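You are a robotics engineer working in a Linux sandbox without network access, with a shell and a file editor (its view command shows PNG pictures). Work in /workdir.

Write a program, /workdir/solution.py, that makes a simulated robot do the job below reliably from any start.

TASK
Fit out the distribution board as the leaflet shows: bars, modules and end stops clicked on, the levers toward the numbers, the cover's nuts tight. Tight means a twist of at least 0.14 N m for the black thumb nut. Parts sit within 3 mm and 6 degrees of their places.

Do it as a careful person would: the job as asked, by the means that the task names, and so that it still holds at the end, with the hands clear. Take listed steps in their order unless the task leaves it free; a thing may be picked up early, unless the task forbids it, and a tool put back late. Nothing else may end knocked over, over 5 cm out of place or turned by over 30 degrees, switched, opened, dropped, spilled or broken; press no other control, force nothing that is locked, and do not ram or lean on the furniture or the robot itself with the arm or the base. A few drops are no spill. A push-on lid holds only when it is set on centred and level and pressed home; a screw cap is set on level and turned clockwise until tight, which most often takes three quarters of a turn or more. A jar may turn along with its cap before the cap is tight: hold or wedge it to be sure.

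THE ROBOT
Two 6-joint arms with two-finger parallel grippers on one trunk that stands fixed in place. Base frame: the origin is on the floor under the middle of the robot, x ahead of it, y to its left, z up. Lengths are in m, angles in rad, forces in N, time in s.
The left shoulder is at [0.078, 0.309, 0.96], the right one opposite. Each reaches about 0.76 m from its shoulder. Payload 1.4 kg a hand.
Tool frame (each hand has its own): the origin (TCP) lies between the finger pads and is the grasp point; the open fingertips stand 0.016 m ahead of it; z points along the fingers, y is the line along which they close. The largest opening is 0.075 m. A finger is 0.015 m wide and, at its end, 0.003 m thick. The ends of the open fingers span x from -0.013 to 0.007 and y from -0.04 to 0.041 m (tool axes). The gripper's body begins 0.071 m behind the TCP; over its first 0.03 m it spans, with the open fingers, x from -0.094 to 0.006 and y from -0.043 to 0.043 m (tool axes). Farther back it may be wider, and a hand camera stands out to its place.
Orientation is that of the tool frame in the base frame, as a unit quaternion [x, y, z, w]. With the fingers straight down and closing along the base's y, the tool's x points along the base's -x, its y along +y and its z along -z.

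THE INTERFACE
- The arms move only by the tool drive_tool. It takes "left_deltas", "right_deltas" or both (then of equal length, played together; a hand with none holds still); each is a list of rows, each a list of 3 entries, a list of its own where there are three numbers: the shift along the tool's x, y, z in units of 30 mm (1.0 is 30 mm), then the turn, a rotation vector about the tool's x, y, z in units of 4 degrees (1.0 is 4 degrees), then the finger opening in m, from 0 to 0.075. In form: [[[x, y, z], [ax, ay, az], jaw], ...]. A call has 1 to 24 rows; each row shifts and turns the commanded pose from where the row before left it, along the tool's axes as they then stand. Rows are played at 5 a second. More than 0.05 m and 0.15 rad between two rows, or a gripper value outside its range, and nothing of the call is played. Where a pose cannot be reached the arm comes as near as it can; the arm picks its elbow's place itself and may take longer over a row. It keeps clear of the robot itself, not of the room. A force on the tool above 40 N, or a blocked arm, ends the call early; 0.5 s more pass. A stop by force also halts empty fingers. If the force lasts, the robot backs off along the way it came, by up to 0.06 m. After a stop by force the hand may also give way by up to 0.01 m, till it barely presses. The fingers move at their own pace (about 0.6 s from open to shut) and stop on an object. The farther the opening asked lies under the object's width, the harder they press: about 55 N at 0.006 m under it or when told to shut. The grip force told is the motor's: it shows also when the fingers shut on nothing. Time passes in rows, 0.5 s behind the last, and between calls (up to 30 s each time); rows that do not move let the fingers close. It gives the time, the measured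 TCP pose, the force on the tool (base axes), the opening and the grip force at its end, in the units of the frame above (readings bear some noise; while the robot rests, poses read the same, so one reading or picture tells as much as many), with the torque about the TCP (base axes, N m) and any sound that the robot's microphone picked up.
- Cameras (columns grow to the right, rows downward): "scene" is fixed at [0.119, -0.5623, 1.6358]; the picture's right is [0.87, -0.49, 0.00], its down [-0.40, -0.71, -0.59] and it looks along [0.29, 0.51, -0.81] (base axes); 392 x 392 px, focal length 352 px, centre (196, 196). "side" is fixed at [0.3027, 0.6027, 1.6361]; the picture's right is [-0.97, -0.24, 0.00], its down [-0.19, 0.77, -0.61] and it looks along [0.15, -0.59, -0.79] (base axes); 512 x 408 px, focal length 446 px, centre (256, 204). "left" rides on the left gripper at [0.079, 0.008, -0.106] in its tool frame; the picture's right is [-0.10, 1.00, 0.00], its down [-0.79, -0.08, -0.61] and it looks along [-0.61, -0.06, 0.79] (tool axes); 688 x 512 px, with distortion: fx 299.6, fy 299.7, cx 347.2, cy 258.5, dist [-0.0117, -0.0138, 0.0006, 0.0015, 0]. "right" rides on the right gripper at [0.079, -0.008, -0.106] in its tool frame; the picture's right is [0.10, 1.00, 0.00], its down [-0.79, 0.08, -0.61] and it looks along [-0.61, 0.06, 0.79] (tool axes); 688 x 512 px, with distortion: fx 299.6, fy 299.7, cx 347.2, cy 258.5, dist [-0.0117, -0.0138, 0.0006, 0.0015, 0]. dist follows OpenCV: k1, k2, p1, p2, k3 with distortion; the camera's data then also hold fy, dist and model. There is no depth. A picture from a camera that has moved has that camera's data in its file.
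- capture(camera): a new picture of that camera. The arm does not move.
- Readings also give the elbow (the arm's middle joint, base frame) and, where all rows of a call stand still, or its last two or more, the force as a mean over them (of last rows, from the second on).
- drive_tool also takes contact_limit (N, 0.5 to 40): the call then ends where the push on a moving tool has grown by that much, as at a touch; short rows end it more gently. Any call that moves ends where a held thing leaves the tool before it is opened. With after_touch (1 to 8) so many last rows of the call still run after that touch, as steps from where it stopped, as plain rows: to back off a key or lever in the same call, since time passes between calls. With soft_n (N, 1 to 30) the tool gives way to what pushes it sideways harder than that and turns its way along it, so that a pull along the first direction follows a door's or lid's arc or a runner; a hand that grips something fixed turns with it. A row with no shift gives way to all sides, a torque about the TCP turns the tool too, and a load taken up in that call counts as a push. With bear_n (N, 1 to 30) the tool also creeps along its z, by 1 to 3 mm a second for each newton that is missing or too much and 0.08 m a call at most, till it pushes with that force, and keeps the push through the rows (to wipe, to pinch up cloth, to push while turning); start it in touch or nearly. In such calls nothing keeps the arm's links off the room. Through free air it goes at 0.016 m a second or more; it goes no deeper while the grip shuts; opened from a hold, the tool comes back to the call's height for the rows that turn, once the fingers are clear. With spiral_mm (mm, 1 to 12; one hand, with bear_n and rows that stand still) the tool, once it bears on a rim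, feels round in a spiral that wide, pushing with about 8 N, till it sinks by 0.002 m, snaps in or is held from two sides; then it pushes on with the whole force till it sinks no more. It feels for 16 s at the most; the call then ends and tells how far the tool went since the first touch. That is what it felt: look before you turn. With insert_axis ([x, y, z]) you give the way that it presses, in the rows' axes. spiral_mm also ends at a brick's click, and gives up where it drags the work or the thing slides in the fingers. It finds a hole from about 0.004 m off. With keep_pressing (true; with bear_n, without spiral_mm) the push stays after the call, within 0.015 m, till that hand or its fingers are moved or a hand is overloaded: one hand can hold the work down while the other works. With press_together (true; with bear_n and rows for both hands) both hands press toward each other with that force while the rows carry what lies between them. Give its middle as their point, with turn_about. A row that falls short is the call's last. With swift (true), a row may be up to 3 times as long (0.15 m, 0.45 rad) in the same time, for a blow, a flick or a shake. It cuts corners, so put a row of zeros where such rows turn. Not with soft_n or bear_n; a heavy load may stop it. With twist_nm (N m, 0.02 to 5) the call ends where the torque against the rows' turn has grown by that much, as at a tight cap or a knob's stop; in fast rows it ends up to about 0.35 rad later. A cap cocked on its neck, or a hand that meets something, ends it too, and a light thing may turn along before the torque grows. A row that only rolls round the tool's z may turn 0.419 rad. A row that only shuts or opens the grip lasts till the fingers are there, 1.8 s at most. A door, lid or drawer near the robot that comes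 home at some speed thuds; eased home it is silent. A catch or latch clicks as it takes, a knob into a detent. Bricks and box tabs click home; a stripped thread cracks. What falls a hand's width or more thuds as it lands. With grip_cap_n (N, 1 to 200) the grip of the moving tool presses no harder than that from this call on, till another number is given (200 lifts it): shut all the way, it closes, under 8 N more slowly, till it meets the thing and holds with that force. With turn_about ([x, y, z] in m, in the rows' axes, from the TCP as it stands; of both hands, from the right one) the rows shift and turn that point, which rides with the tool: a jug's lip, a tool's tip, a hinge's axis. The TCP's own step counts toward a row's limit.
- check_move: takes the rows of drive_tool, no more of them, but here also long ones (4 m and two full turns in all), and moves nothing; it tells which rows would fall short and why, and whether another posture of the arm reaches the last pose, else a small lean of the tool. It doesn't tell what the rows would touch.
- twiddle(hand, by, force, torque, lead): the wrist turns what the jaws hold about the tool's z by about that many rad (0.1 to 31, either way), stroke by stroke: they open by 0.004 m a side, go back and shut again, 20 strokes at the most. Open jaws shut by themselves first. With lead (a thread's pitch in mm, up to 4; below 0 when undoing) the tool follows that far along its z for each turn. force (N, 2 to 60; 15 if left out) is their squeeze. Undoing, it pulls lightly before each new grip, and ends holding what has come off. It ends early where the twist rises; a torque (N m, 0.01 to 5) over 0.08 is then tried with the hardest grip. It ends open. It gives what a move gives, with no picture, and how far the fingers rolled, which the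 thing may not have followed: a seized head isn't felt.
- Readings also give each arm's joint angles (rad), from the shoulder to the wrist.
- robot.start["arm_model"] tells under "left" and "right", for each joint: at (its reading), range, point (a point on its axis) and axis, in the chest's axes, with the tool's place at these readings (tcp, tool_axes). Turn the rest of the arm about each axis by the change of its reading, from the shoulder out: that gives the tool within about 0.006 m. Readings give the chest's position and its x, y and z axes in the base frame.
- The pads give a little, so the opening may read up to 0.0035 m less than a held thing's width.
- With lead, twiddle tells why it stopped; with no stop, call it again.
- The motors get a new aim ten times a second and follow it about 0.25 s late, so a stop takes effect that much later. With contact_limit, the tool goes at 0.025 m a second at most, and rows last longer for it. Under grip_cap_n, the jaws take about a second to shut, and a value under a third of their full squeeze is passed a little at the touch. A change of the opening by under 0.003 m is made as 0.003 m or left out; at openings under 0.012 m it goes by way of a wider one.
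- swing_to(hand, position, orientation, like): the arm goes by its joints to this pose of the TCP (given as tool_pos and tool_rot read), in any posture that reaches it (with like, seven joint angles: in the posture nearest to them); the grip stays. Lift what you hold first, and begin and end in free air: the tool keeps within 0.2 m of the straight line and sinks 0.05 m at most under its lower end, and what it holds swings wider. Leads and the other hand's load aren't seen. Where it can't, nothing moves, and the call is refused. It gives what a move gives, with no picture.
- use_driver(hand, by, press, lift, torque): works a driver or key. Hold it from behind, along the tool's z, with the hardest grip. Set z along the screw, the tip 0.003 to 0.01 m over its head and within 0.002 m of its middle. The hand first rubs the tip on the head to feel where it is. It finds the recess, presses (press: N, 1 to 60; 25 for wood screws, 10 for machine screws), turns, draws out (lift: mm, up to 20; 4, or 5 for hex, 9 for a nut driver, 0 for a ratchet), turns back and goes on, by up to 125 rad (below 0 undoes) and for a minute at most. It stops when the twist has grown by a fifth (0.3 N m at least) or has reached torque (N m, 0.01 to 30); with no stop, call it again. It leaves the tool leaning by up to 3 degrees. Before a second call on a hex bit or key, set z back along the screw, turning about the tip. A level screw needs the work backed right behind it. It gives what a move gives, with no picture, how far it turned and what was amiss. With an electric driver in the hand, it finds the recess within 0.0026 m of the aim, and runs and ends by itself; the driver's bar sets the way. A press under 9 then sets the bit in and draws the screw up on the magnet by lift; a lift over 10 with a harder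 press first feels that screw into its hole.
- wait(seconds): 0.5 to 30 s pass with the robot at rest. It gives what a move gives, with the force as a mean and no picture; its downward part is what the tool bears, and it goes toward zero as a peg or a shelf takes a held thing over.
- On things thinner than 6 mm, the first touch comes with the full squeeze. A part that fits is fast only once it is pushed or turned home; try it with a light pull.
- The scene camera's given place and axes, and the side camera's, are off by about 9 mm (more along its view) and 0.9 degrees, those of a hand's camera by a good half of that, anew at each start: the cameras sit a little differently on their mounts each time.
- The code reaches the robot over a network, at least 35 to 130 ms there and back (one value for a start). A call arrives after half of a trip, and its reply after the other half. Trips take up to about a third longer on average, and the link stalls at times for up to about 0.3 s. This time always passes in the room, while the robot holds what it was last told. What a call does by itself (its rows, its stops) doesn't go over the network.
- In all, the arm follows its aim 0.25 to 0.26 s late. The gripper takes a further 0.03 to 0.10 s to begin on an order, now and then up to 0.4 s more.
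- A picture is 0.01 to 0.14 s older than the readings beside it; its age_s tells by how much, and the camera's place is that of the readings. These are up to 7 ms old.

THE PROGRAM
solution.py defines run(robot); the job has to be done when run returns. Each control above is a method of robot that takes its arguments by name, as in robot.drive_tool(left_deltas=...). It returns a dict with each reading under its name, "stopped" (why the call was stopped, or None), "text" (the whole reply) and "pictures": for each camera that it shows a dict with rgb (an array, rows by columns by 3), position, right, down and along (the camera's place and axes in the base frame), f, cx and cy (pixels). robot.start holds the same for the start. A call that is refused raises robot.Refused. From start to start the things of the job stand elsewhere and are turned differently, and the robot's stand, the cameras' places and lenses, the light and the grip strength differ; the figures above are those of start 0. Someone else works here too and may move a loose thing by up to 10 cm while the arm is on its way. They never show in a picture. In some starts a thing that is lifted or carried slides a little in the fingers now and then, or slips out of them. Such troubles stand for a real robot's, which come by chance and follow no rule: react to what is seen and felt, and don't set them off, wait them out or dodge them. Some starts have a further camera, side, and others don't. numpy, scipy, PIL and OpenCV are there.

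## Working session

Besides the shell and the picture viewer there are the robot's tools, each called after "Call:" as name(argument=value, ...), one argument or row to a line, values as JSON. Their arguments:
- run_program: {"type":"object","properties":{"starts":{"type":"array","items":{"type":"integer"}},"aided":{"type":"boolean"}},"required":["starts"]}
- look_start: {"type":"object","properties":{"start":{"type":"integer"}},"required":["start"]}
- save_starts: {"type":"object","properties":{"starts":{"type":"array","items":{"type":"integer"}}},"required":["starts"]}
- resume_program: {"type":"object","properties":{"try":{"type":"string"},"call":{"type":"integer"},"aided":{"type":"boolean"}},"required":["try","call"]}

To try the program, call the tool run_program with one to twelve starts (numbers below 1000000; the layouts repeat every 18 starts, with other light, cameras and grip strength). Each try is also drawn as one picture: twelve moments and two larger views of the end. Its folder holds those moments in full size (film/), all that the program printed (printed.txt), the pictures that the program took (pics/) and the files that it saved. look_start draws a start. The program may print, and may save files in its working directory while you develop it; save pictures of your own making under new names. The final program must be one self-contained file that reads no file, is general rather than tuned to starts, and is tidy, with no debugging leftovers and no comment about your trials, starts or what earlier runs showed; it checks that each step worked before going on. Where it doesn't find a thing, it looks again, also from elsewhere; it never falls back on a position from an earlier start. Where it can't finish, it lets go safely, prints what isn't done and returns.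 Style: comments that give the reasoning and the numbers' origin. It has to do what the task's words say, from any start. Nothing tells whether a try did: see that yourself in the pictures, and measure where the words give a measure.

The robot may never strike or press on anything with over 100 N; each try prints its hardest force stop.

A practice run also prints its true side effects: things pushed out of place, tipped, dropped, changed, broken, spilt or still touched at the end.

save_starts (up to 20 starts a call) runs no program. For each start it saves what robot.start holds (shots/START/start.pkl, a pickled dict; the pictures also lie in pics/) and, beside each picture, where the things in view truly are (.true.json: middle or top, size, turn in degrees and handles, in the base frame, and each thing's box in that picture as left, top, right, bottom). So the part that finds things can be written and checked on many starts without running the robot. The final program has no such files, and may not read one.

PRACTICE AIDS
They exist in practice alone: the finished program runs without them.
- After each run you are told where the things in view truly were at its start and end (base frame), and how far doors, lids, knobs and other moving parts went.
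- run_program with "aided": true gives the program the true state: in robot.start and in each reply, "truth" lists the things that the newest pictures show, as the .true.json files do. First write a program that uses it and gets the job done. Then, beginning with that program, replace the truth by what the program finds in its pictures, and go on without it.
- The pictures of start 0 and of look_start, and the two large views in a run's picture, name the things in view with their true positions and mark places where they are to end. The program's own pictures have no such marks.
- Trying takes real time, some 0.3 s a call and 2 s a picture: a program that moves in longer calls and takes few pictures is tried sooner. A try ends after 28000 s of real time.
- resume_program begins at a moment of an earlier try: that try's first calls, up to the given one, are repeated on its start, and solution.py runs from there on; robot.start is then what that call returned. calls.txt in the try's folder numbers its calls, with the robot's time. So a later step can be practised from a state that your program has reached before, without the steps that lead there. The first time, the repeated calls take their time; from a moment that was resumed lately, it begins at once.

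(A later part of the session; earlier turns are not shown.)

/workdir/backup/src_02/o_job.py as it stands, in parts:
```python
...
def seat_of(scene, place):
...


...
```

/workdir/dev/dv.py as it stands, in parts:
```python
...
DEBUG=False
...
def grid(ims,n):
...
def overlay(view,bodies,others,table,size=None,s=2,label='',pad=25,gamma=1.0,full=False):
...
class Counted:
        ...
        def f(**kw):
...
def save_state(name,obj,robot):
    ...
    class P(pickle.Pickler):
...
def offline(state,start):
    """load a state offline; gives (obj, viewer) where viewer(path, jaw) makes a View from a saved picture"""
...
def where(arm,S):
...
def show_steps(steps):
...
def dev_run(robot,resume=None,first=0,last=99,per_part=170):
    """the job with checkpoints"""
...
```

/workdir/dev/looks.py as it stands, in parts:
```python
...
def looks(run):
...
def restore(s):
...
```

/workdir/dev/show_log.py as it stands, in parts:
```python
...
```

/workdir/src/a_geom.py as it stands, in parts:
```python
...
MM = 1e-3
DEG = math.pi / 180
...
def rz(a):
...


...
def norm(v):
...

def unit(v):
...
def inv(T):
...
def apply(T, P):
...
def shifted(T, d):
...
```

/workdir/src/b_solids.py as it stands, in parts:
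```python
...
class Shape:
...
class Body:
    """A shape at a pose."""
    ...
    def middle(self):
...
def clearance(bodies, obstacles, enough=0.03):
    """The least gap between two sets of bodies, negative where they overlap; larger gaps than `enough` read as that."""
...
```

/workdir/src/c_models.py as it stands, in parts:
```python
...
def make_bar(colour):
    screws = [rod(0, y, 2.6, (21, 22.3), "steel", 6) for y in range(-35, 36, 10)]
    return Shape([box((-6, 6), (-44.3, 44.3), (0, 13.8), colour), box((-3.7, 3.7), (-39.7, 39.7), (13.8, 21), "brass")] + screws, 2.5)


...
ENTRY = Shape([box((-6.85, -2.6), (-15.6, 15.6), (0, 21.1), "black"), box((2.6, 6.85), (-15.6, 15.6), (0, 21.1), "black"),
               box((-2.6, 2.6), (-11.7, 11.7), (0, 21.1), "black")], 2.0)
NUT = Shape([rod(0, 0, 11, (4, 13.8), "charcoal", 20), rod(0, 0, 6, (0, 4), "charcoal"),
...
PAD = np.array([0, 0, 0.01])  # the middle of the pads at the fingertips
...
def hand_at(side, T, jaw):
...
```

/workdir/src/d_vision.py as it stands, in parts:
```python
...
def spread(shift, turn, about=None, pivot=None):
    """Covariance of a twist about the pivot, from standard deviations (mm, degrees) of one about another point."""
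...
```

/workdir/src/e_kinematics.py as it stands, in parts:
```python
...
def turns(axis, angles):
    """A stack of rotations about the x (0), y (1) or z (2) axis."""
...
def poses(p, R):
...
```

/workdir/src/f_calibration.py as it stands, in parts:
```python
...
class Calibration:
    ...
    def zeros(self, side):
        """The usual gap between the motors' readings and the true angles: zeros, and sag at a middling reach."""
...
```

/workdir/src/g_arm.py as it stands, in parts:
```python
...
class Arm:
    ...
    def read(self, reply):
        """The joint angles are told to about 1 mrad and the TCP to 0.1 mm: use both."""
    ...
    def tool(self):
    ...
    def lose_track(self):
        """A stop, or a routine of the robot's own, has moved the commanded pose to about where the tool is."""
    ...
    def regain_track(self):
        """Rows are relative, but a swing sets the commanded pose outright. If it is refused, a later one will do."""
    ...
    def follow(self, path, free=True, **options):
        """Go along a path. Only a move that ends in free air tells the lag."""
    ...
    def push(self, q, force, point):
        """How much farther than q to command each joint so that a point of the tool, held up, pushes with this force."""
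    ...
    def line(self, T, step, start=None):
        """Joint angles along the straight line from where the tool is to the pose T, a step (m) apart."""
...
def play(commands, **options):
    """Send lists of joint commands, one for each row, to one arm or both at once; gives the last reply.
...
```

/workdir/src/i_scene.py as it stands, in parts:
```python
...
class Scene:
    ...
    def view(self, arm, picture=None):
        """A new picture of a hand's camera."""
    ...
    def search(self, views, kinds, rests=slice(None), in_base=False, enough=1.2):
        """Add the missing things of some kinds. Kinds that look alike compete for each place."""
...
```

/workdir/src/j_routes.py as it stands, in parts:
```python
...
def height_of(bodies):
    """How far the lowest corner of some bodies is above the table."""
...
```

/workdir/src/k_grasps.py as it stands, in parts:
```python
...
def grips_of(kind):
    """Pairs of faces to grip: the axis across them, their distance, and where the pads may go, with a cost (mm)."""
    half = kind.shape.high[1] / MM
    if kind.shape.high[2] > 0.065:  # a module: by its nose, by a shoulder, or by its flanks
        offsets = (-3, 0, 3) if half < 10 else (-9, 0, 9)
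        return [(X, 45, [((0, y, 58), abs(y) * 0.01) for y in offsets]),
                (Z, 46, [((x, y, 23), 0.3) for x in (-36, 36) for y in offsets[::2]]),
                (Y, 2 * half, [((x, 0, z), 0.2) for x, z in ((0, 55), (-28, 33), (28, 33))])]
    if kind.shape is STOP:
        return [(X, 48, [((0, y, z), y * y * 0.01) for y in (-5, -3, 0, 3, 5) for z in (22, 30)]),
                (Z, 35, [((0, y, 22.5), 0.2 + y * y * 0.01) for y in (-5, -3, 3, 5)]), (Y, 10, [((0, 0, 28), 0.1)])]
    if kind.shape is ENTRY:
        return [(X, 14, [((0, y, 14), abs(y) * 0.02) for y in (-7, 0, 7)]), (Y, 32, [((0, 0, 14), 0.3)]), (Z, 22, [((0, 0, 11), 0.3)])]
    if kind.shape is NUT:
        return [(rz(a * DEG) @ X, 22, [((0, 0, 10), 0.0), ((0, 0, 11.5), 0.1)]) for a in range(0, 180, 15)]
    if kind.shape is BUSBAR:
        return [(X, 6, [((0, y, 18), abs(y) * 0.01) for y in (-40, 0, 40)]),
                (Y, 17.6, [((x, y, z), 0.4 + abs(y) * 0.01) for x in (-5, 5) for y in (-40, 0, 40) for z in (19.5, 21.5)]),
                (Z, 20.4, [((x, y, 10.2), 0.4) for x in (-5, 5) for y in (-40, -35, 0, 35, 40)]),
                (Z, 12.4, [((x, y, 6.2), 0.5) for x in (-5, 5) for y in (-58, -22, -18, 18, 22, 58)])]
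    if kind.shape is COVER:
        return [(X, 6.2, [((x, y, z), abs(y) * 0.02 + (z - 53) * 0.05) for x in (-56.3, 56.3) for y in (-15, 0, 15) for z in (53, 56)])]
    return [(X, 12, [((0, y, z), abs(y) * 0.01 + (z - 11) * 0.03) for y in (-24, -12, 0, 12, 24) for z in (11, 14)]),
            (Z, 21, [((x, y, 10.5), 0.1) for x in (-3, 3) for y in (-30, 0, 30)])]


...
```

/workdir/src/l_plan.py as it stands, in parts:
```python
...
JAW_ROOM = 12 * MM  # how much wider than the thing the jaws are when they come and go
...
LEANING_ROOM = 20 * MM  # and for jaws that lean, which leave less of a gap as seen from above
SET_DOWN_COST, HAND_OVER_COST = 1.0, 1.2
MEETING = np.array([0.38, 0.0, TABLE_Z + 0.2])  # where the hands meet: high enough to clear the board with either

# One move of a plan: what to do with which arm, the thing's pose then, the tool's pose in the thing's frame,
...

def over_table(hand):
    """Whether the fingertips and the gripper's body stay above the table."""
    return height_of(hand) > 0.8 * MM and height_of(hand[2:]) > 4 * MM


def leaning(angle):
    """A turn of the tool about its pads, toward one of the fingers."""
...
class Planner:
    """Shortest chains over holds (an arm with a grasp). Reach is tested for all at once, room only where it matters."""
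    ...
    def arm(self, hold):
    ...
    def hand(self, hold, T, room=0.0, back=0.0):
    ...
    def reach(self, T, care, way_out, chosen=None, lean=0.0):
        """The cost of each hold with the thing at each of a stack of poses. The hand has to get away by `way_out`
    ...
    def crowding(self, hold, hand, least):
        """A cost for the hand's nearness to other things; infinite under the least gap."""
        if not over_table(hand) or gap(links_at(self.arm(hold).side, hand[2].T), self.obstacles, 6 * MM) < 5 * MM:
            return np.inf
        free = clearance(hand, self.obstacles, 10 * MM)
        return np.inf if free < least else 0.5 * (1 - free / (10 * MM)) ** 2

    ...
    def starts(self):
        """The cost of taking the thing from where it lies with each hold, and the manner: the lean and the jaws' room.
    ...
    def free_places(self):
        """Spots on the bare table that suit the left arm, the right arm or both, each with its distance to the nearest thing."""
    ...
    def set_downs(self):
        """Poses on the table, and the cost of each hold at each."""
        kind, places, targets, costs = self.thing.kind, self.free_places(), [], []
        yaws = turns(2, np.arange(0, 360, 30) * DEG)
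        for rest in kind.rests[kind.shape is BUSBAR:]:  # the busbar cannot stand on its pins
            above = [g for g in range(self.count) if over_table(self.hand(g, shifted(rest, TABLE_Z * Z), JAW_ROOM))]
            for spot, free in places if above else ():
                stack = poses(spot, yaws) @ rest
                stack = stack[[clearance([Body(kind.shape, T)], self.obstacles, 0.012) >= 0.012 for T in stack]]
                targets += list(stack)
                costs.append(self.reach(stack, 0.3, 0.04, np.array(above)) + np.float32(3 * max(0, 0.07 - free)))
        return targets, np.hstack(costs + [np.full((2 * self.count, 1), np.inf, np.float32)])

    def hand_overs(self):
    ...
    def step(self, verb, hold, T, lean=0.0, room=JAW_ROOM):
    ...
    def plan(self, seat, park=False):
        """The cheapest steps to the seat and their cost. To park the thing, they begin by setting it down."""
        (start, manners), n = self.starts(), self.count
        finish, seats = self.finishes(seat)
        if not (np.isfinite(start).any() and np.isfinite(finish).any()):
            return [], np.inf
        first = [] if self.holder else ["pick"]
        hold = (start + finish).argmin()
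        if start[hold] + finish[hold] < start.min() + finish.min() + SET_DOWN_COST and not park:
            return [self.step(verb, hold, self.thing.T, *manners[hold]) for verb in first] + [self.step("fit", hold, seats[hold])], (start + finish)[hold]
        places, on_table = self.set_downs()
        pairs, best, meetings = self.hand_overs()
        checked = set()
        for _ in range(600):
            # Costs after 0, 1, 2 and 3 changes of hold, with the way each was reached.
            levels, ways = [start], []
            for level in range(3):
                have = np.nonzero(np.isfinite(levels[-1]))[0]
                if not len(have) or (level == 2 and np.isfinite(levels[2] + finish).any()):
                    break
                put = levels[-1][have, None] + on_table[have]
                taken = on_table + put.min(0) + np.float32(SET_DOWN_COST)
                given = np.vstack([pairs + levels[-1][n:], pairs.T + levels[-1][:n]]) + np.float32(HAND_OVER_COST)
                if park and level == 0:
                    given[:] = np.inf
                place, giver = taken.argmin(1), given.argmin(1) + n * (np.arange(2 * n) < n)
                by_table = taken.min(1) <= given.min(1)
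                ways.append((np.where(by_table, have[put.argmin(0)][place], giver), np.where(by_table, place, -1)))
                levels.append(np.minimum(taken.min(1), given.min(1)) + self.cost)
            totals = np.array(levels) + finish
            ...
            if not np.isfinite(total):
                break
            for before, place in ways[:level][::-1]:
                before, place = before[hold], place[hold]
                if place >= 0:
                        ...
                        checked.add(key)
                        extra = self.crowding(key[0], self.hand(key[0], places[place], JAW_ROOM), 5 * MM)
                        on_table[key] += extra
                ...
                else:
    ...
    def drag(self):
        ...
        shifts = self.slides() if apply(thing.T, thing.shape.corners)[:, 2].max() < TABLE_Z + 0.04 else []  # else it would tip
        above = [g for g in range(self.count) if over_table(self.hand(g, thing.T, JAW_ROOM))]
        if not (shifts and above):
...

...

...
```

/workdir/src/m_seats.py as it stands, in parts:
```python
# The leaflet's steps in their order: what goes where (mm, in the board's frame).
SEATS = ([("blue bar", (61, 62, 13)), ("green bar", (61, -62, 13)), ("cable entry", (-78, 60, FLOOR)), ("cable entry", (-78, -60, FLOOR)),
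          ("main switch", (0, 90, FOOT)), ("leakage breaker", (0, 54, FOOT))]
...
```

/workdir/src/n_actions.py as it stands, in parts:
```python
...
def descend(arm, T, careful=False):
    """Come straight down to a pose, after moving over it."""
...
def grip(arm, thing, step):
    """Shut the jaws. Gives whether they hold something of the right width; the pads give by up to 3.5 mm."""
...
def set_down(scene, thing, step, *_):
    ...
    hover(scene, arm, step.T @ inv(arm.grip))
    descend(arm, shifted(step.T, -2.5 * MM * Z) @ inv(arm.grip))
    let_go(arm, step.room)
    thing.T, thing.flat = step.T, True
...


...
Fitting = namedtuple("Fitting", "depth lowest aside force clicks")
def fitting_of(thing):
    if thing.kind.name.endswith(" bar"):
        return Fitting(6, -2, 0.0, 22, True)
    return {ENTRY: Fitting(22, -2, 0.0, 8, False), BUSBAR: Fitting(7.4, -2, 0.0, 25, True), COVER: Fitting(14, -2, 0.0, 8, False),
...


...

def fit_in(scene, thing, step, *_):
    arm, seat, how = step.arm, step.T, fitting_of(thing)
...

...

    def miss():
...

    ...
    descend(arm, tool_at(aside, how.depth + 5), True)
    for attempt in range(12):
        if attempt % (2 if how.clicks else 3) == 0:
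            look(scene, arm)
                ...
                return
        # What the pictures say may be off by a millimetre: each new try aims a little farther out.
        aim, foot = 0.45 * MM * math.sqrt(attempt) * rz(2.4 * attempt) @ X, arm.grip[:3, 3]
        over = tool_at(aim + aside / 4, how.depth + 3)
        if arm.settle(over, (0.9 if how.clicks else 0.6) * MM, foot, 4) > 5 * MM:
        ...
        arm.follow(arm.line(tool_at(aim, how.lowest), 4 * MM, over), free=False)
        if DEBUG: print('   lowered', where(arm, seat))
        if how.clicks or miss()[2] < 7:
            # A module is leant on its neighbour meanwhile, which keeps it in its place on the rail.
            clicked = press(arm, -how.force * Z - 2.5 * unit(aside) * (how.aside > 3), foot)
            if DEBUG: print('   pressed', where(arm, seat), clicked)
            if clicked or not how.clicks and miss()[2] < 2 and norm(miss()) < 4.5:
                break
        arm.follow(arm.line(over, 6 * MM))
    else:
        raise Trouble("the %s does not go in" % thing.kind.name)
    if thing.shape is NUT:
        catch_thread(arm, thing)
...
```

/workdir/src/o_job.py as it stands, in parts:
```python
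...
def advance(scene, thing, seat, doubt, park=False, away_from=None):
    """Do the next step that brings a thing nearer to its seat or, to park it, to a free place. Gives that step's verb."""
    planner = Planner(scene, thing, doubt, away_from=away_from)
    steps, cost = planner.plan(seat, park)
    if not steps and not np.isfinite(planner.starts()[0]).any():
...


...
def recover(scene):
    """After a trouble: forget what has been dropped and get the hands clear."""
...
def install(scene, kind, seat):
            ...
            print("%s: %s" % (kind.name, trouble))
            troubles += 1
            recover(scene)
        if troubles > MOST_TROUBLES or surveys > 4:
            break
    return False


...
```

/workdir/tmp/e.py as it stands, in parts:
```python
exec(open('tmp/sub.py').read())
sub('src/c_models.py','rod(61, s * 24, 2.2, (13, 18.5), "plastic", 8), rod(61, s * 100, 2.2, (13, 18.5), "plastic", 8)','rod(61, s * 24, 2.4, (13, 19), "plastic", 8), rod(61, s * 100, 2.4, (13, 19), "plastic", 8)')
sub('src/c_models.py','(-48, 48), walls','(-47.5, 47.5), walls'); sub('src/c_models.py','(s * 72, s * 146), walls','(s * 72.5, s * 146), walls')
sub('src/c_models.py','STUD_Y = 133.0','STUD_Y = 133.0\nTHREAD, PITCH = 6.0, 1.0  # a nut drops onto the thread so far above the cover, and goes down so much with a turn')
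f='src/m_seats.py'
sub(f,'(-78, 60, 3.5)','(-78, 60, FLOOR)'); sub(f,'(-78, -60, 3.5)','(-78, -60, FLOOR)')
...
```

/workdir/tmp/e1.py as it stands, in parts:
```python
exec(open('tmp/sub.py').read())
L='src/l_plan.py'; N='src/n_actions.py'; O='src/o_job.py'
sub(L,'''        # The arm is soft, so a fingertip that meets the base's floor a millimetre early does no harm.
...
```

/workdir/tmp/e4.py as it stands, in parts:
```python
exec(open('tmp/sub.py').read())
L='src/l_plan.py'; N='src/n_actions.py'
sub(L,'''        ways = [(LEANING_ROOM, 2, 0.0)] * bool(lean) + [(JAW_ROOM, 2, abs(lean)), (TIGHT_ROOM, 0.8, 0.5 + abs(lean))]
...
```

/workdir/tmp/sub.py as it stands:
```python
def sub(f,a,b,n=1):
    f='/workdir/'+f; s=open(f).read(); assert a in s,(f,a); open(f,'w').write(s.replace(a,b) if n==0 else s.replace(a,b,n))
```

```bash
cd /workdir; cat > tmp/bar4.py <<'EOF'
__name__='x'; exec(open('dev/looks.py').read())
def bar(colour,w,l,h,bw,bl,bh):
    screws = [rod(0, y, 2.6, (bh, bh+1.2), "steel", 6) for y in range(-35, 36, 10)]
    return Shape([box((-w, w), (-l, l), (0, h), colour), box((-bw, bw), (-bl, bl), (h, bh), "brass")] + screws, 2.5)
for run,ns,name in (('038_start8',(64,73,75,78,90,101,112),'blue'),('031_start0',(55,60),'blue'),('031_start0',(112,117,126),'green')):
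  L=looks(run)
  for n in ns:
    v,base,things=restore(L[n]); t=[t for t in things if t.kind.name==name+' bar'][0]; o=[base]+[x for x in things if x is not t]; out=[]
    for sh in (t.shape,bar(name,6.05,44.85,13.5,3.8,39.8,21.2),bar(name,6,45,14,4,40,22)):
        T=t.T
        for _ in range(2): f=fit(v,[Body(sh,T)],o,TABLE,t.middle(),spread(4,2)); T=f.move@T
        out.append('%.2f %s'%(f.score,(base.T[:3,:3].T@(T[:3,3]-t.T[:3,3])/MM).round(1)))
    print(run,n,*out,sep=' | ')
L=looks('038_start8'); ims=[]
for n in (64,78):
    v,base,things=restore(L[n]); t=[t for t in things if t.kind.name=='blue bar'][0]
    ims.append(overlay(v,[t],[],TABLE,size=(700,900),pad=14,gamma=.6))
    v.hand=[]; e=overlay(v,[Body(t.shape,shifted(t.T,Z*5))],[],TABLE,size=(700,900),pad=14,gamma=.6) if 0 else None
cv2.imwrite('tmp/a.png',grid(ims,2))
EOF
python tmp/bar4.py
```

```text
038_start8 | 64 | 0.52 [-0.4 -0.4 -1.2] | 0.64 [ 0.4 -0.6 -0.9] | 0.58 [-0.5 -1.2 -1.8]
038_start8 | 73 | 0.52 [1.2 0.3 0.9] | 0.51 [ 2.4 -0.   0.7] | 0.50 [ 5.4 -0.9 -0.8]
038_start8 | 75 | 0.58 [-0.2 -2.5 -1.1] | 0.57 [-0.3 -3.1 -2.4] | 0.57 [-0.2 -3.5 -2.2]
038_start8 | 78 | 0.55 [ 0.1 -0.9 -0.3] | 0.55 [-0.  -2.9 -1.1] | 0.58 [-0.1 -3.3 -2.2]
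038_start8 | 90 | 0.57 [ 0.  -1.2 -0.4] | 0.57 [-0.  -2.4 -1. ] | 0.57 [-0.  -2.  -1.6]
038_start8 | 101 | 0.54 [-0.1 -2.2 -0.9] | 0.56 [-0.  -1.9 -0.8] | 0.56 [-0.1 -4.1 -2.4]
038_start8 | 112 | 0.57 [ 0.1 -0.3 -0.1] | 0.58 [ 0.  -2.5 -1. ] | 0.56 [-0.1 -3.9 -2.3]
031_start0 | 55 | 0.50 [-0.   0.3 -0.2] | 0.47 [-0.1  1.7 -0.7] | 0.42 [-0.5  0.5  0.1]
031_start0 | 60 | 0.47 [-0.1  0.7 -0.2] | 0.46 [-0.2  2.3 -0.8] | 0.42 [ 0.1  0.9 -1.2]
031_start0 | 112 | 0.58 [-0.1 -0.4  0.5] | 0.60 [ 0.   1.1 -0.5] | 0.61 [-0.2  1.7 -1.5]
031_start0 | 117 | 0.50 [-0.4 -0.4  0. ] | 0.56 [-0.8  1.4 -1. ] | 0.56 [-0.8  1.3 -1.9]
031_start0 | 126 | 0.49 [ 0.3  0.5 -0.1] | 0.53 [-0.2  1.4 -1. ] | 0.57 [-0.2  3.  -2.8]
```

View /workdir/tmp/a.png

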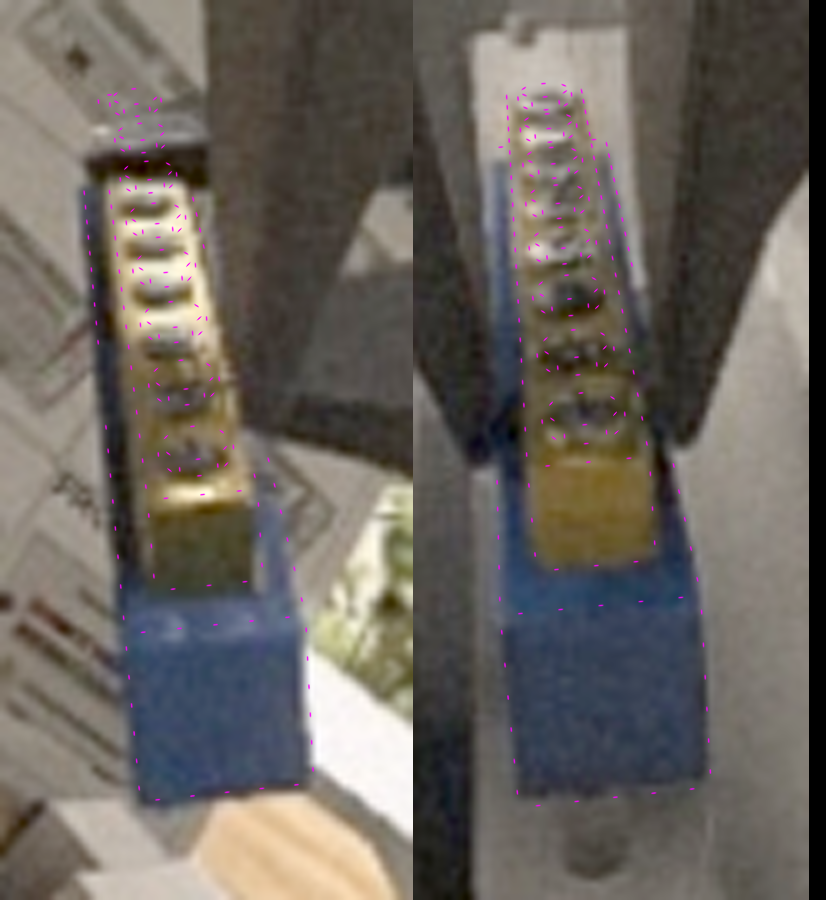

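```bash
cd /workdir; cat > tmp/e5.py <<'EOF'
exec(open('tmp/sub.py').read())
L='src/l_plan.py'; N='src/n_actions.py'; O='src/o_job.py'
sub(O,'''    planner = Planner(scene, thing, doubt, away_from=away_from)
''','''    if DEBUG: save_state('a%d' % scene.arms[0].robot.n, scene, scene.arms[0].robot)
    planner = Planner(scene, thing, doubt, away_from=away_from)
''')
sub(N,'''def fit_in(scene, thing, step, *_):''','''def feel_in(arm, force):
    """Let the robot feel round for the way in while the part bears on the rim, and push. Gives whether it clicked."""
    arm.heard = ""
    reply = play({arm: [arm.command] * 2}, bear_n=force, spiral_mm=4, insert_axis=(-arm.tool()[2, :3]).tolist())
    if DEBUG: print('   * ', reply['text'][:300].replace('\\n', ' '))
    arm.lose_track()
    return bool(arm.heard)


def fit_in(scene, thing, step, *_):''')
sub(N,'''            if DEBUG: print('   pressed', where(arm, seat), clicked)
''','''            if DEBUG: print('   pressed', where(arm, seat), clicked)
            if how.clicks and not clicked:
                clicked = feel_in(arm, how.force)
                if DEBUG: print('   * felt', where(arm, seat), clicked, arm.robot.t)
''')
sub(N,'''        arm.follow(arm.line(over, 6 * MM))
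    else:''','''        arm.follow(arm.line(over, 6 * MM))
        if arm.adrift:
            arm.regain_track()
    else:''')
EOF
python tmp/e5.py; cat > solution.py <<EOF
$(cat dev/head.txt)
lib.DEBUG=1
@logged
def run(robot): dev_run(robot,resume='/workdir/runs/038_start8/p0.state',first=0,last=1,per_part=100)
EOF
```

```text
(no output)
```

Call:
resume_program(
  try="038_start8",
  call=29,
)

```text
start 8: the program ran to its end; ended at 228 s after 92 calls; force stops 0; side effects: none; picture: runs/039_start8/film.png
truly, at the start (base frame, m): black cable entry middle [0.441, 0.386, 0.751], turned -167.0 degrees; black cable entry middle [0.72, -0.318, 0.751], turned -52.0 degrees; copper busbar middle [0.444, -0.032, 0.748], turned 90.0 degrees; board cover middle [0.689, 0.05, 0.771], turned 91.0 degrees; wide red main switch middle [0.631, 0.365, 0.758], turned 56.0 degrees; wide black leakage breaker middle [0.719, -0.206, 0.758], turned 60.0 degrees; yellow band breaker middle [0.536, 0.158, 0.778], turned -78.0 degrees; blue band breaker middle [0.394, 0.251, 0.778], turned -114.0 degrees; blue band breaker middle [0.59, -0.296, 0.778], turned -89.0 degrees; red band breaker middle [0.426, -0.248, 0.778], turned -84.0 degrees; green band breaker middle [0.515, 0.207, 0.778], turned -89.0 degrees; red band breaker middle [0.393, 0.174, 0.778], turned -65.0 degrees; green band breaker middle [0.479, -0.336, 0.778], turned -72.0 degrees; plain blank module middle [0.605, -0.223, 0.749], turned 152.0 degrees; grey end stop middle [0.491, 0.278, 0.745], turned 16.0 degrees; black thumb nut middle [0.75, 0.234, 0.747], turned 170.0 degrees
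truly, at the end (base frame, m): black cable entry middle [0.441, 0.386, 0.751], turned -167.0 degrees; black cable entry middle [0.72, -0.318, 0.751], turned -52.0 degrees; copper busbar middle [0.321, 0.339, 0.743], turned 90.0 degrees; board cover middle [0.689, 0.05, 0.771], turned 91.0 degrees; wide red main switch middle [0.631, 0.365, 0.758], turned 56.0 degrees; wide black leakage breaker middle [0.719, -0.206, 0.758], turned 60.0 degrees; yellow band breaker middle [0.536, 0.158, 0.778], turned -78.0 degrees; blue band breaker middle [0.394, 0.251, 0.778], turned -114.0 degrees; blue band breaker middle [0.59, -0.296, 0.778], turned -89.0 degrees; red band breaker middle [0.426, -0.248, 0.778], turned -84.0 degrees; green band breaker middle [0.515, 0.207, 0.778], turned -89.0 degrees; red band breaker middle [0.393, 0.174, 0.778], turned -65.0 degrees; green band breaker middle [0.479, -0.336, 0.778], turned -72.0 degrees; plain blank module middle [0.605, -0.223, 0.749], turned 152.0 degrees; grey end stop middle [0.491, 0.278, 0.745], turned 16.0 degrees; black thumb nut middle [0.75, 0.234, 0.747], turned 170.0 degrees
```

```bash
cd /workdir; python dev/show_log.py $(ls runs | tail -1) | grep -v "settle" | cut -c1-200 | head -50; grep -h "call.*spiral\|felt\|feel" runs/$(ls runs | tail -1)/log.txt | cut -c1-500 | head -6
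```

```text
### 039_start8
     ===== 0 blue bar
     PLAN busbar piL17/18 seL0/18 piL0/20 ofL47/20 taR44/6 fiR10/6 3.9 t=0 call 29 cpu 8
  42 PLAN busbar seL1/18 piL0/20 ofL47/20 taR44/6 fiR10/6 2.8 t=51 call 42 cpu 11
  48 PLAN blue bar piR20/21 ofR52/21 taL58/12 fiL30/12 2.3 t=63 call 48 cpu 15
  60 PLAN blue bar ofR52/21 taL58/12 fiL30/12 2.1 t=83 call 60 cpu 19
  75 PLAN blue bar fiL31/12 0.6 t=108 call 75 cpu 22
  81  hover off [1.1 -0.7 10.4] turn [0.3 0. -0.2] F [8.7 -2. 1.8] w 11.8
  81  lowered off [1. -0.7 9.4] turn [-0.3 -0. 0.1] F [-5.3 0.6 6.8] w 11.8
  81  pressed off [0.7 0.1 9.1] turn [0.5 -0.3 0.1] F [-7. 2. 1.1] w 11.8 False
  81  [call 88 drive_tool] None {'the left tool went since the first touch': [-0.0001, -0.0008, 0.0001]}
  81  * time_s: 143.9 left_tool_pos: [0.5466, 0.0408, 0.7888] left_tool_rot: [0.674, 0.657, -0.207, 0.267] left_contact_force: [-0.8, -0.6, 10.5] left_mean force: [-1.48, 1.22
  81  * felt off [1.4 -1.2 7.8] turn [-3.3 -4.2 -0.7] F [-0.8 -0.6 10.5] w 11.8 False 143.9
  81  hover off [1.3 -0.5 11.2] turn [-0.4 -0.3 -0.2] F [2.7 0.2 -0.4] w 11.8
  81  lowered off [3.4 -3.1 9.6] turn [-1.3 -0.7 0. ] F [7.5 -2.7 4.7] w 11.8
  81  pressed off [2.8 -1.3 9. ] turn [-1.3 -0.4 0.2] F [-12.5 4.7 0.9] w 11.8 False
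  81  [call 97 drive_tool] None {'the left tool went since the first touch': [0.0001, -0.0005, 0.0003]}
  81  * time_s: 171.8 left_tool_pos: [0.5497, 0.0417, 0.7888] left_tool_rot: [0.675, 0.648, -0.216, 0.279] left_contact_force: [-5.8, 0.6, 11.1] left_mean force: [-1.86, 0.9, 
  81  * felt off [4.5 -1.2 8.1] turn [-5.2 -4.7 -1.4] F [-5.8 0.6 11.1] w 11.8 False 171.8
 100  hover off [2.2 -1.9 12.1] turn [-1.6 -0.9 0.2] F [-3. 1.6 1. ] w 11.8
 100  lowered off [2.3 -2.5 11.8] turn [-0.8 -0.5 -0. ] F [0.8 -0.4 4.6] w 11.8
 100  pressed off [1.9 -1.7 9.7] turn [-0.6 -0.4 0. ] F [10.6 -2.2 3.3] w 11.8 False
 100  [call 107 drive_tool] None {'the left tool went since the first touch': [0.0, -0.0005, 0.0005]}
 100  * time_s: 200.4 left_tool_pos: [0.5478, 0.0433, 0.7887] left_tool_rot: [0.682, 0.651, -0.204, 0.262] left_contact_force: [-6.7, 1.1, 10.2] left_mean force: [-0.98, 0.84,
 100  * felt off [3.3 0.4 8. ] turn [-4. -4.2 -1.2] F [-6.7 1.1 10.2] w 11.8 False 200.4
 100  hover off [0.1 1.7 7.4] turn [0.2 -0.2 -0. ] F [0.3 0.5 0. ] w 11.8
 100  lowered off [-0.3 1.8 5.9] turn [0.2 -0.1 0. ] F [-3.2 2.1 4.8] w 11.8
 100  pressed off [0.2 2.8 4.7] turn [0.4 0.1 0.2] F [8.3 -2.4 1.4] w 11.8 False
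 100  * time_s: 219.7 left_tool_pos: [0.5458, 0.0433, 0.785] left_tool_rot: [0.671, 0.679, -0.208, 0.213] left_contact_force: [1.1, -0.6, 0.1] left_mean force: [-3.07, 2.92, 1
 100  * felt off [-0.1 2.2 3.7] turn [0.1 0.7 0.5] F [1.1 -0.6 0.1] w 11.8 True 219.7
 119  rests [-0.35 1.316 3.434] [0.283 0.504 -0.188] 1.45
 119 wall 346 cpu 24
   * felt off [ 1.4 -1.2  7.8] turn [-3.3 -4.2 -0.7] F [-0.8 -0.6 10.5] w 11.8  False 143.9
   * felt off [ 4.5 -1.2  8.1] turn [-5.2 -4.7 -1.4] F [-5.8  0.6 11.1] w 11.8  False 171.8
   * felt off [3.3 0.4 8. ] turn [-4.  -4.2 -1.2] F [-6.7  1.1 10.2] w 11.8  False 200.4
   * felt off [-0.1  2.2  3.7] turn [0.1 0.7 0.5] F [ 1.1 -0.6  0.1] w 11.8  True 219.7
```

```bash
cd /workdir; sed -n 1,20p src/a_geom.py; cat > tmp/e6.py <<'EOF'
exec(open('tmp/sub.py').read())
import re
N='src/n_actions.py'; M='src/c_models.py'
s=open(N).read()
a=s.index('def feel_in'); b=s.index('def fit_in')
s=s[:a]+'''class Search:
    """Where the way in may truly lie, as chances on a grid round the seat (mm). The camera tells distances worst, so
    the doubt is longest along its view. Each try that fails rules out its surroundings."""

    CELL, CATCH = 0.25, 1.2  # the parts find their way from so far off

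    def __init__(self, ray):
        self.places = np.moveaxis(np.mgrid[-24:25, -24:25], 0, -1) * self.CELL
        level = unit(ray[:2])
        along, across = self.places @ level, self.places @ (level[1], -level[0])
        self.chance = np.exp(-0.5 * ((along / (0.8 + 1.2 * norm(unit(ray)[:2]))) ** 2 + across ** 2))
        self.heights, self.felt = along * ray[2] / max(norm(ray[:2]), 0.5 * abs(ray[2])), []

    def aim(self):
        chance = self.chance
        if self.felt:  # a part that meets the rim early is farther from the camera than it seemed
            chance = chance * np.exp(-0.5 * ((self.heights - np.median(self.felt)) / 1.2) ** 2)
        best = cv2.GaussianBlur(chance, (0, 0), 0.8 / self.CELL).argmax()
        return np.append(self.places.reshape(-1, 2)[best], 0) * MM

    def failed(self, place, early):
        self.chance *= 1 - 0.8 * np.exp(-(np.linalg.norm(self.places - place, axis=2) / self.CATCH) ** 4)
        self.felt += [early] * (-1.5 < early < 4)


'''+s[b:]
open(N,'w').write(s)
sub(N,'''            if how.clicks and not clicked:
                clicked = feel_in(arm, how.force)
                if DEBUG: print('   * felt', where(arm, seat), clicked, arm.robot.t)
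''','')
sub(N,'''        if arm.adrift:
            arm.regain_track()
    else:''','''    else:''')
sub(N,'''        # What the pictures say may be off by a millimetre: each new try aims a little farther out.
        aim, foot = 0.45 * MM * math.sqrt(attempt) * rz(2.4 * attempt) @ X, arm.grip[:3, 3]
''','''        aim, foot = search.aim(), arm.grip[:3, 3]
''')
sub(N,'''    for attempt in range(12):
''','''    search = Search(thing.middle() - (arm.tool() @ arm.mount)[:3, 3])
    for attempt in range(12):
''')
sub(N,'''        if DEBUG: print('   lowered', where(arm, seat))
''','''        if DEBUG: print('   lowered', where(arm, seat), 'aim', (seat[:3, :3].T @ aim / MM)[:2].round(1))
        search.failed(miss()[:2], miss()[2] - how.depth)
''')
sub(N,'def failed(self, place, early):','def tried(self, place, early):')
sub(N,'search.failed(','search.tried(')
sub(M,'''    screws = [rod(0, y, 2.6, (21, 22.3), "steel", 6) for y in range(-35, 36, 10)]
    return Shape([box((-6, 6), (-44.3, 44.3), (0, 13.8), colour), box((-3.7, 3.7), (-39.7, 39.7), (13.8, 21), "brass")] + screws, 2.5)''',
'''    screws = [rod(0, y, 2.6, (21.7, 22.8), "steel", 6) for y in range(-35, 36, 10)]
    return Shape([box((-6.05, 6.05), (-44.9, 44.9), (0, 13.8), colour),
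                  box((-3.9, 3.9), (-39.9, 39.9), (13.8, 21.7), "brass")] + screws, 2.5)''')
sub(M,'box((-2.6, 2.6), (-11.7, 11.7), (0, 21.1), "black")','box((-2.6, 2.6), (-12, 12), (0, 21.1), "black")')
sub('src/m_seats.py','(61, 62, 13)','(61, 62, 14)'); sub('src/m_seats.py','(61, -62, 13)','(61, -62, 14)')
sub(N,'return Fitting(6, -2, 0.0, 22, True)','return Fitting(5.5, -2, 0.0, 22, True)')
sub('src/k_grasps.py','(Z, 21, [((x, y, 10.5), 0.1)','(Z, 22, [((x, y, 11), 0.1)')
EOF
python tmp/e6.py; cat > tmp/d8.py <<'EOF'
exec(open('dev/dv.py').read())
for s in (2,6,9,17):
    sc,_=offline(f'runs/038_start{s}/p0.state',s); t=[t for t in sc.things if t.kind.name=='busbar'][0]; t0=time.time(); P=Planner(sc,t); c,m=P.starts()
    B=inv(sc.base.T)@t.T; cc=apply(B,t.shape.corners)/MM
    print(s,np.isfinite(c).sum(),'%.1fs'%(time.time()-t0),'pen %.1f'%(clearance([t],P.obstacles)/MM),'middle',t.middle(),'box',cc.min(0).round(1),cc.max(0).round(1),'zaxis',B[:3,2],'reachable',np.isfinite(P.reach(t.T[None],.3,.04)).reshape(2,-1).sum(1))
    print('   zeros',sc.calibration.zeros(1)/DEG,sc.calibration.zeros(-1)/DEG)
    for h in np.argsort(c)[:3]:
        T=t.T@P.G[h%P.count]@leaning(m[h][0]); hand=hand_at(1,T,P.width[h%P.count])
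        print('   ',P.arm(h).name,'%.2f'%c[h],'lean %.0f room %.0f'%(m[h][0]/DEG,m[h][1]/MM),P.width[h%P.count]/MM,apply(P.G[h%P.count],PAD)/MM,'tilt %.0f'%(np.arccos(-T[2,2])/DEG),'low %.1f'%(height_of(hand)/MM))
EOF
python tmp/d8.py; python dev/show_log.py 038_start2 v | sed -n 22,40p | cut -c1-170
```

```text
import contextlib
import itertools
import math
from collections import namedtuple

import cv2
import numpy as np
from scipy.spatial import ConvexHull
from scipy.spatial.distance import cdist
from scipy.spatial.transform import Rotation

cv2.setNumThreads(1)
MM = 1e-3
DEG = math.pi / 180
X, Y, Z = np.eye(3)


# ---------------------------------------------------------------------------
# Poses (4 x 4 matrices). A twist is [shift, rotation vector] about a pivot.
# ---------------------------------------------------------------------------
      thumb nut [0.349 -0.16 0.747] 1.55
      missing []
     ===== 0 blue bar
     PLAN busbar piR2/12~-10 seR0/12 piL0/20 ofL47/20 taR44/6 fiR10/6 6.2 t=28 call 29 cpu 47
      anchor 0.81/450 [1.188 1.181 1.366] [0.052 -0.294 0.078]
  31  locate busbar edges 0.81/268 colours 0.72 shown 0.98 [0.256 -0.097 0.494] [-0.391 0.438 0.131]
  31  settle 3 [0.781 -0.071 0.917] miss 1.3 room 0.14 [-5.2 -3. -2.4]
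  31  anchor 0.84/450 [-0.585 0.224 0.159] [-0.002 0.001 0.039]
  36  locate busbar edges 0.78/231 colours 0.74 shown 0.97 [-0.335 0.107 0.351] [0.846 0.552 0.086]
  36  closed 4.3 on 12.4 miss [0.677 -3.424 -3.458]
  36 blue bar: the jaws have missed the busbar
  36 blue bar: there is no way to bring the busbar to its seat
  36 blue bar: there is no way to bring the busbar to its seat
  36 blue bar: there is no way to bring the busbar to its seat
  36 blue bar: there is no way to bring the busbar to its seat
  36 blue bar: there is no way to bring the busbar to its seat
  36 blue bar: there is no way to bring the busbar to its seat
  36 blue bar: there is no way to bring the busbar to its seat
  36 blue bar: there is no way to bring the busbar to its seatTraceback (most recent call last):
  File "/workdir/tmp/d8.py", line 3, in <module>
    sc,_=offline(f'runs/038_start{s}/p0.state',s); t=[t for t in sc.things if t.kind.name=='busbar'][0]; t0=time.time(); P=Planner(sc,t); c,m=P.starts()
         ~~~~~~~^^^^^^^^^^^^^^^^^^^^^^^^^^^^^^^^^
  File "<string>", line 119, in offline
  File "<string>", line 113, in load_state
ModuleNotFoundError: No module named 'lib'
```

```bash
cd /workdir; sed -i "1s/.*/exec(open('dev\/head.txt').read())/" tmp/d8.py; python tmp/d8.py 2>&1 | cut -c1-220; python dev/looks.py 038_start2 31 36 z
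```

```text
2 14 2.5s pen -1.0 middle [ 0.521 -0.021  0.747] box [ 32.3 -44.9   3. ] [53.1 79.2 11.8] zaxis [-0.977 -0.     0.215] reachable [129 150]
   zeros [ 0.068 -0.029  1.39   0.008  0.234  1.122] [-0.258 -0.078  0.78   0.953 -1.447  4.613]
    right 2.08 lean 0 room 12 17.6 [-5.   0.  21.5] tilt 38 low 5.1
    left 2.08 lean 0 room 12 17.6 [-5.   0.  21.5] tilt 38 low 5.1
    left 2.16 lean 0 room 12 17.6 [-5.   0.  21.5] tilt 48 low 5.1
6 68 4.8s pen -0.5 middle [0.433 0.019 0.748] box [-73.  -53.4   3.5] [-25.8  67.8  12.1] zaxis [-0.966 -0.258  0.029] reachable [125 206]
   zeros [ 0.282  0.479 -0.188  0.2    0.82   1.901] [-0.8    0.756  1.445 -0.988 -2.995  2.483]
    right 1.15 lean 0 room 12 20.4 [-5.  40.  10.2] tilt 9 low 5.9
    right 1.17 lean 0 room 12 20.4 [-5.  40.  10.2] tilt 19 low 5.2
    left 1.17 lean 0 room 12 20.4 [-5.  40.  10.2] tilt 21 low 5.0
9 37 2.2s pen -0.9 middle [ 0.514 -0.097  0.748] box [  24.5 -123.8    3.1] [45.6  0.2 12.1] zaxis [ 0.973  0.003 -0.231] reachable [ 52 132]
   zeros [-0.373  0.292  0.896  1.227  0.388  0.394] [ 0.457  0.521  0.641  0.351 -0.201  0.389]
    right 2.06 lean 5 room 5 12.4 [-5.  18.   6.2] tilt 31 low 4.3
    right 2.10 lean 10 room 5 12.4 [ -5.  -22.    6.2] tilt 10 low 6.2
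    right 2.11 lean 5 room 5 12.4 [-5.  58.   6.2] tilt 31 low 4.4
17 15 2.1s pen -0.9 middle [0.516 0.015 0.748] box [ 23.1 -15.7   3.1] [ 53.6 108.2  13.7] zaxis [-0.978 -0.095  0.185] reachable [114 126]
   zeros [-0.918  0.145  1.161  1.28  -1.183 -2.955] [ 0.534  0.109  0.428  0.01  -1.294  2.693]
    right 1.75 lean 0 room 12 17.6 [ -5.  -40.   21.5] tilt 39 low 6.6
    left 1.75 lean 0 room 12 17.6 [ -5.  -40.   21.5] tilt 39 low 6.6
    left 2.05 lean 0 room 12 17.6 [-5.   0.  21.5] tilt 39 low 5.8
```

View /workdir/tmp/a.png

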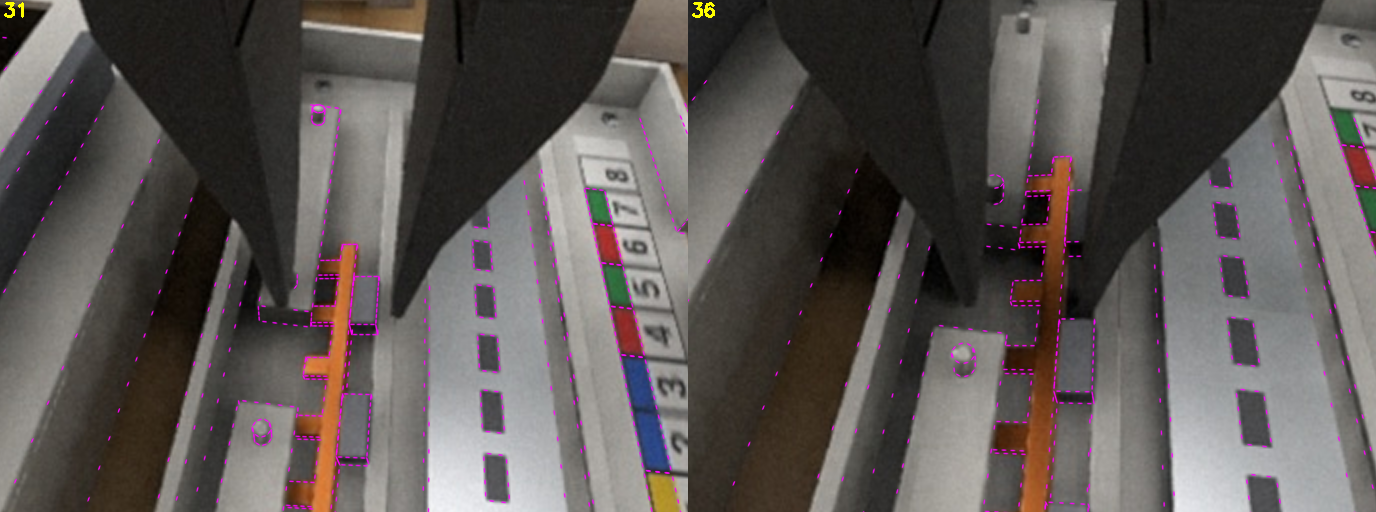

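```bash
cd /workdir; cat > tmp/e7.py <<'EOF'
exec(open('tmp/sub.py').read())
L='src/l_plan.py'; N='src/n_actions.py'; O='src/o_job.py'
sub(L,'''        """Poses on the table, and the cost of each hold at each."""
        kind, places, targets, costs = self.thing.kind, self.free_places(), [], []
        yaws = turns(2, np.arange(0, 360, 30) * DEG)
        for rest in kind.rests[kind.shape is BUSBAR:]:  # the busbar cannot stand on its pins
            above = [g for g in range(self.count) if over_table(self.hand(g, shifted(rest, TABLE_Z * Z), JAW_ROOM))]
            for spot, free in places if above else ():
                stack = poses(spot, yaws) @ rest
                stack = stack[[clearance([Body(kind.shape, T)], self.obstacles, 0.012) >= 0.012 for T in stack]]
                targets += list(stack)
                costs.append(self.reach(stack, 0.3, 0.04, np.array(above)) + np.float32(3 * max(0, 0.07 - free)))
        return targets, np.hstack(costs + [np.full((2 * self.count, 1), np.inf, np.float32)])
''','''        """Poses on the table, the cost of each hold at each, and how far the thing would drop because the fingertips
        meet the table first. Such a hold cannot take it up again."""
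        kind, places, targets = self.thing.kind, self.free_places(), [None]
        costs, drops = [np.full((2 * self.count, 1), np.inf, np.float32)], [np.zeros((2 * self.count, 1), np.float32)]
        yaws = turns(2, np.arange(0, 360, 30) * DEG)
        for rest in kind.rests[kind.shape is BUSBAR:]:  # the busbar cannot stand on its pins
            drop = np.float32([lacking_height(self.hand(g, shifted(rest, TABLE_Z * Z), JAW_ROOM)) for g in range(self.count)])
            above, drop = np.nonzero(drop < MOST_DROP)[0], np.tile(drop, 2)[:, None]
            for spot, free in places if len(above) else ():
                stack = poses(spot, yaws) @ rest
                stack = stack[[clearance([Body(kind.shape, T)], self.obstacles, 0.012) >= 0.012 for T in stack]]
                targets += list(stack)
                costs.append(self.reach(stack, 0.3, 0.04, above) + np.float32(3 * max(0, 0.07 - free)) + drop / MOST_DROP)
                drops.append(drop.repeat(len(stack), 1))
        return targets, np.hstack(costs), np.hstack(drops)
''')
sub(L,'''def over_table(hand):
    """Whether the fingertips and the gripper's body stay above the table."""
    return height_of(hand) > 0.8 * MM and height_of(hand[2:]) > 4 * MM
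''','''def lacking_height(hand):
    """How much higher a hand has to be for its fingertips and its body to stay above the table."""
    return max(0.0, 0.8 * MM - height_of(hand), 4 * MM - height_of(hand[2:]))
''')
sub(L,"if not over_table(hand) or gap(","if lacking_height(hand) or gap(")
sub(L,"if over_table(self.hand(g, thing.T, JAW_ROOM))]","if not lacking_height(self.hand(g, thing.T, JAW_ROOM))]")
sub(L,"places, on_table = self.set_downs()","places, on_table, drops = self.set_downs()")
sub(L,"taken = on_table + put.min(0) + np.float32(SET_DOWN_COST)","taken = np.where(drops > 0, np.float32(np.inf), on_table) + put.min(0) + np.float32(SET_DOWN_COST)")
sub(L,"extra = self.crowding(key[0], self.hand(key[0], places[place], JAW_ROOM), 5 * MM)","""T = shifted(places[place], 1.01 * drops[key] * Z)
                        extra = self.crowding(key[0], self.hand(key[0], T, JAW_ROOM), 5 * MM)""")
sub(L,"SET_DOWN_COST, HAND_OVER_COST = 1.0, 1.2\n","SET_DOWN_COST, HAND_OVER_COST = 1.0, 1.2\nMOST_DROP = 5 * MM\n")
sub(N,'''    descend(arm, shifted(step.T, -2.5 * MM * Z) @ inv(arm.grip))
''','''    T = step.T @ inv(arm.grip)
    descend(arm, shifted(T, (lacking_height(hand_at(arm.side, T, arm.width)) - 2.5 * MM) * Z))
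''')
# forget a thing after repeated troubles, so that it is looked for anew
sub(O,'''            troubles += 1
            recover(scene)
''','''            troubles += 1
            recover(scene)
            if troubles % 3 == 0 and not any(arm.held for arm in scene.arms):  # perhaps things are not as believed
                scene.things = [known for known in scene.things if known.fitted]
''')
EOF
python tmp/e7.py; grep -n over_table src/*.py; cat > tmp/d9.py <<'EOF'
exec(open('dev/head.txt').read())
for s in (2,6,8,9,17):
    sc,_=offline(f'runs/038_start{s}/p0.state',s); t=[t for t in sc.things if t.kind.name=='busbar'][0]; t0=time.time(); P=Planner(sc,t)
    st,c=P.plan(seat_of(sc,dict(SEATS)['busbar']),True); print(s,show_steps(st),c,'%.1fs'%(time.time()-t0))
EOF
python tmp/d9.py
```

```text
2 piL38/18 seL50/18 piL0/20 ofL47/20 taR44/6 fiR10/6 5.737388676949423 5.3s
6 piL2/12 seL0/12 piL0/20 ofL47/20 taR44/6 fiR10/6 4.026833873198701 7.2s
8 piL17/18 seL0/18 piL0/20 ofL47/20 taR44/6 fiR10/6 3.9299806352235156 6.9s
9 piR10/12!~10 seR10/12 piL0/20 ofL47/20 taR44/6 fiR10/6 5.119190523922864 4.8s
17 piL39/18 seL50/18 piL0/20 ofL47/20 taR44/6 fiR10/6 5.40726317708448 4.8s
```

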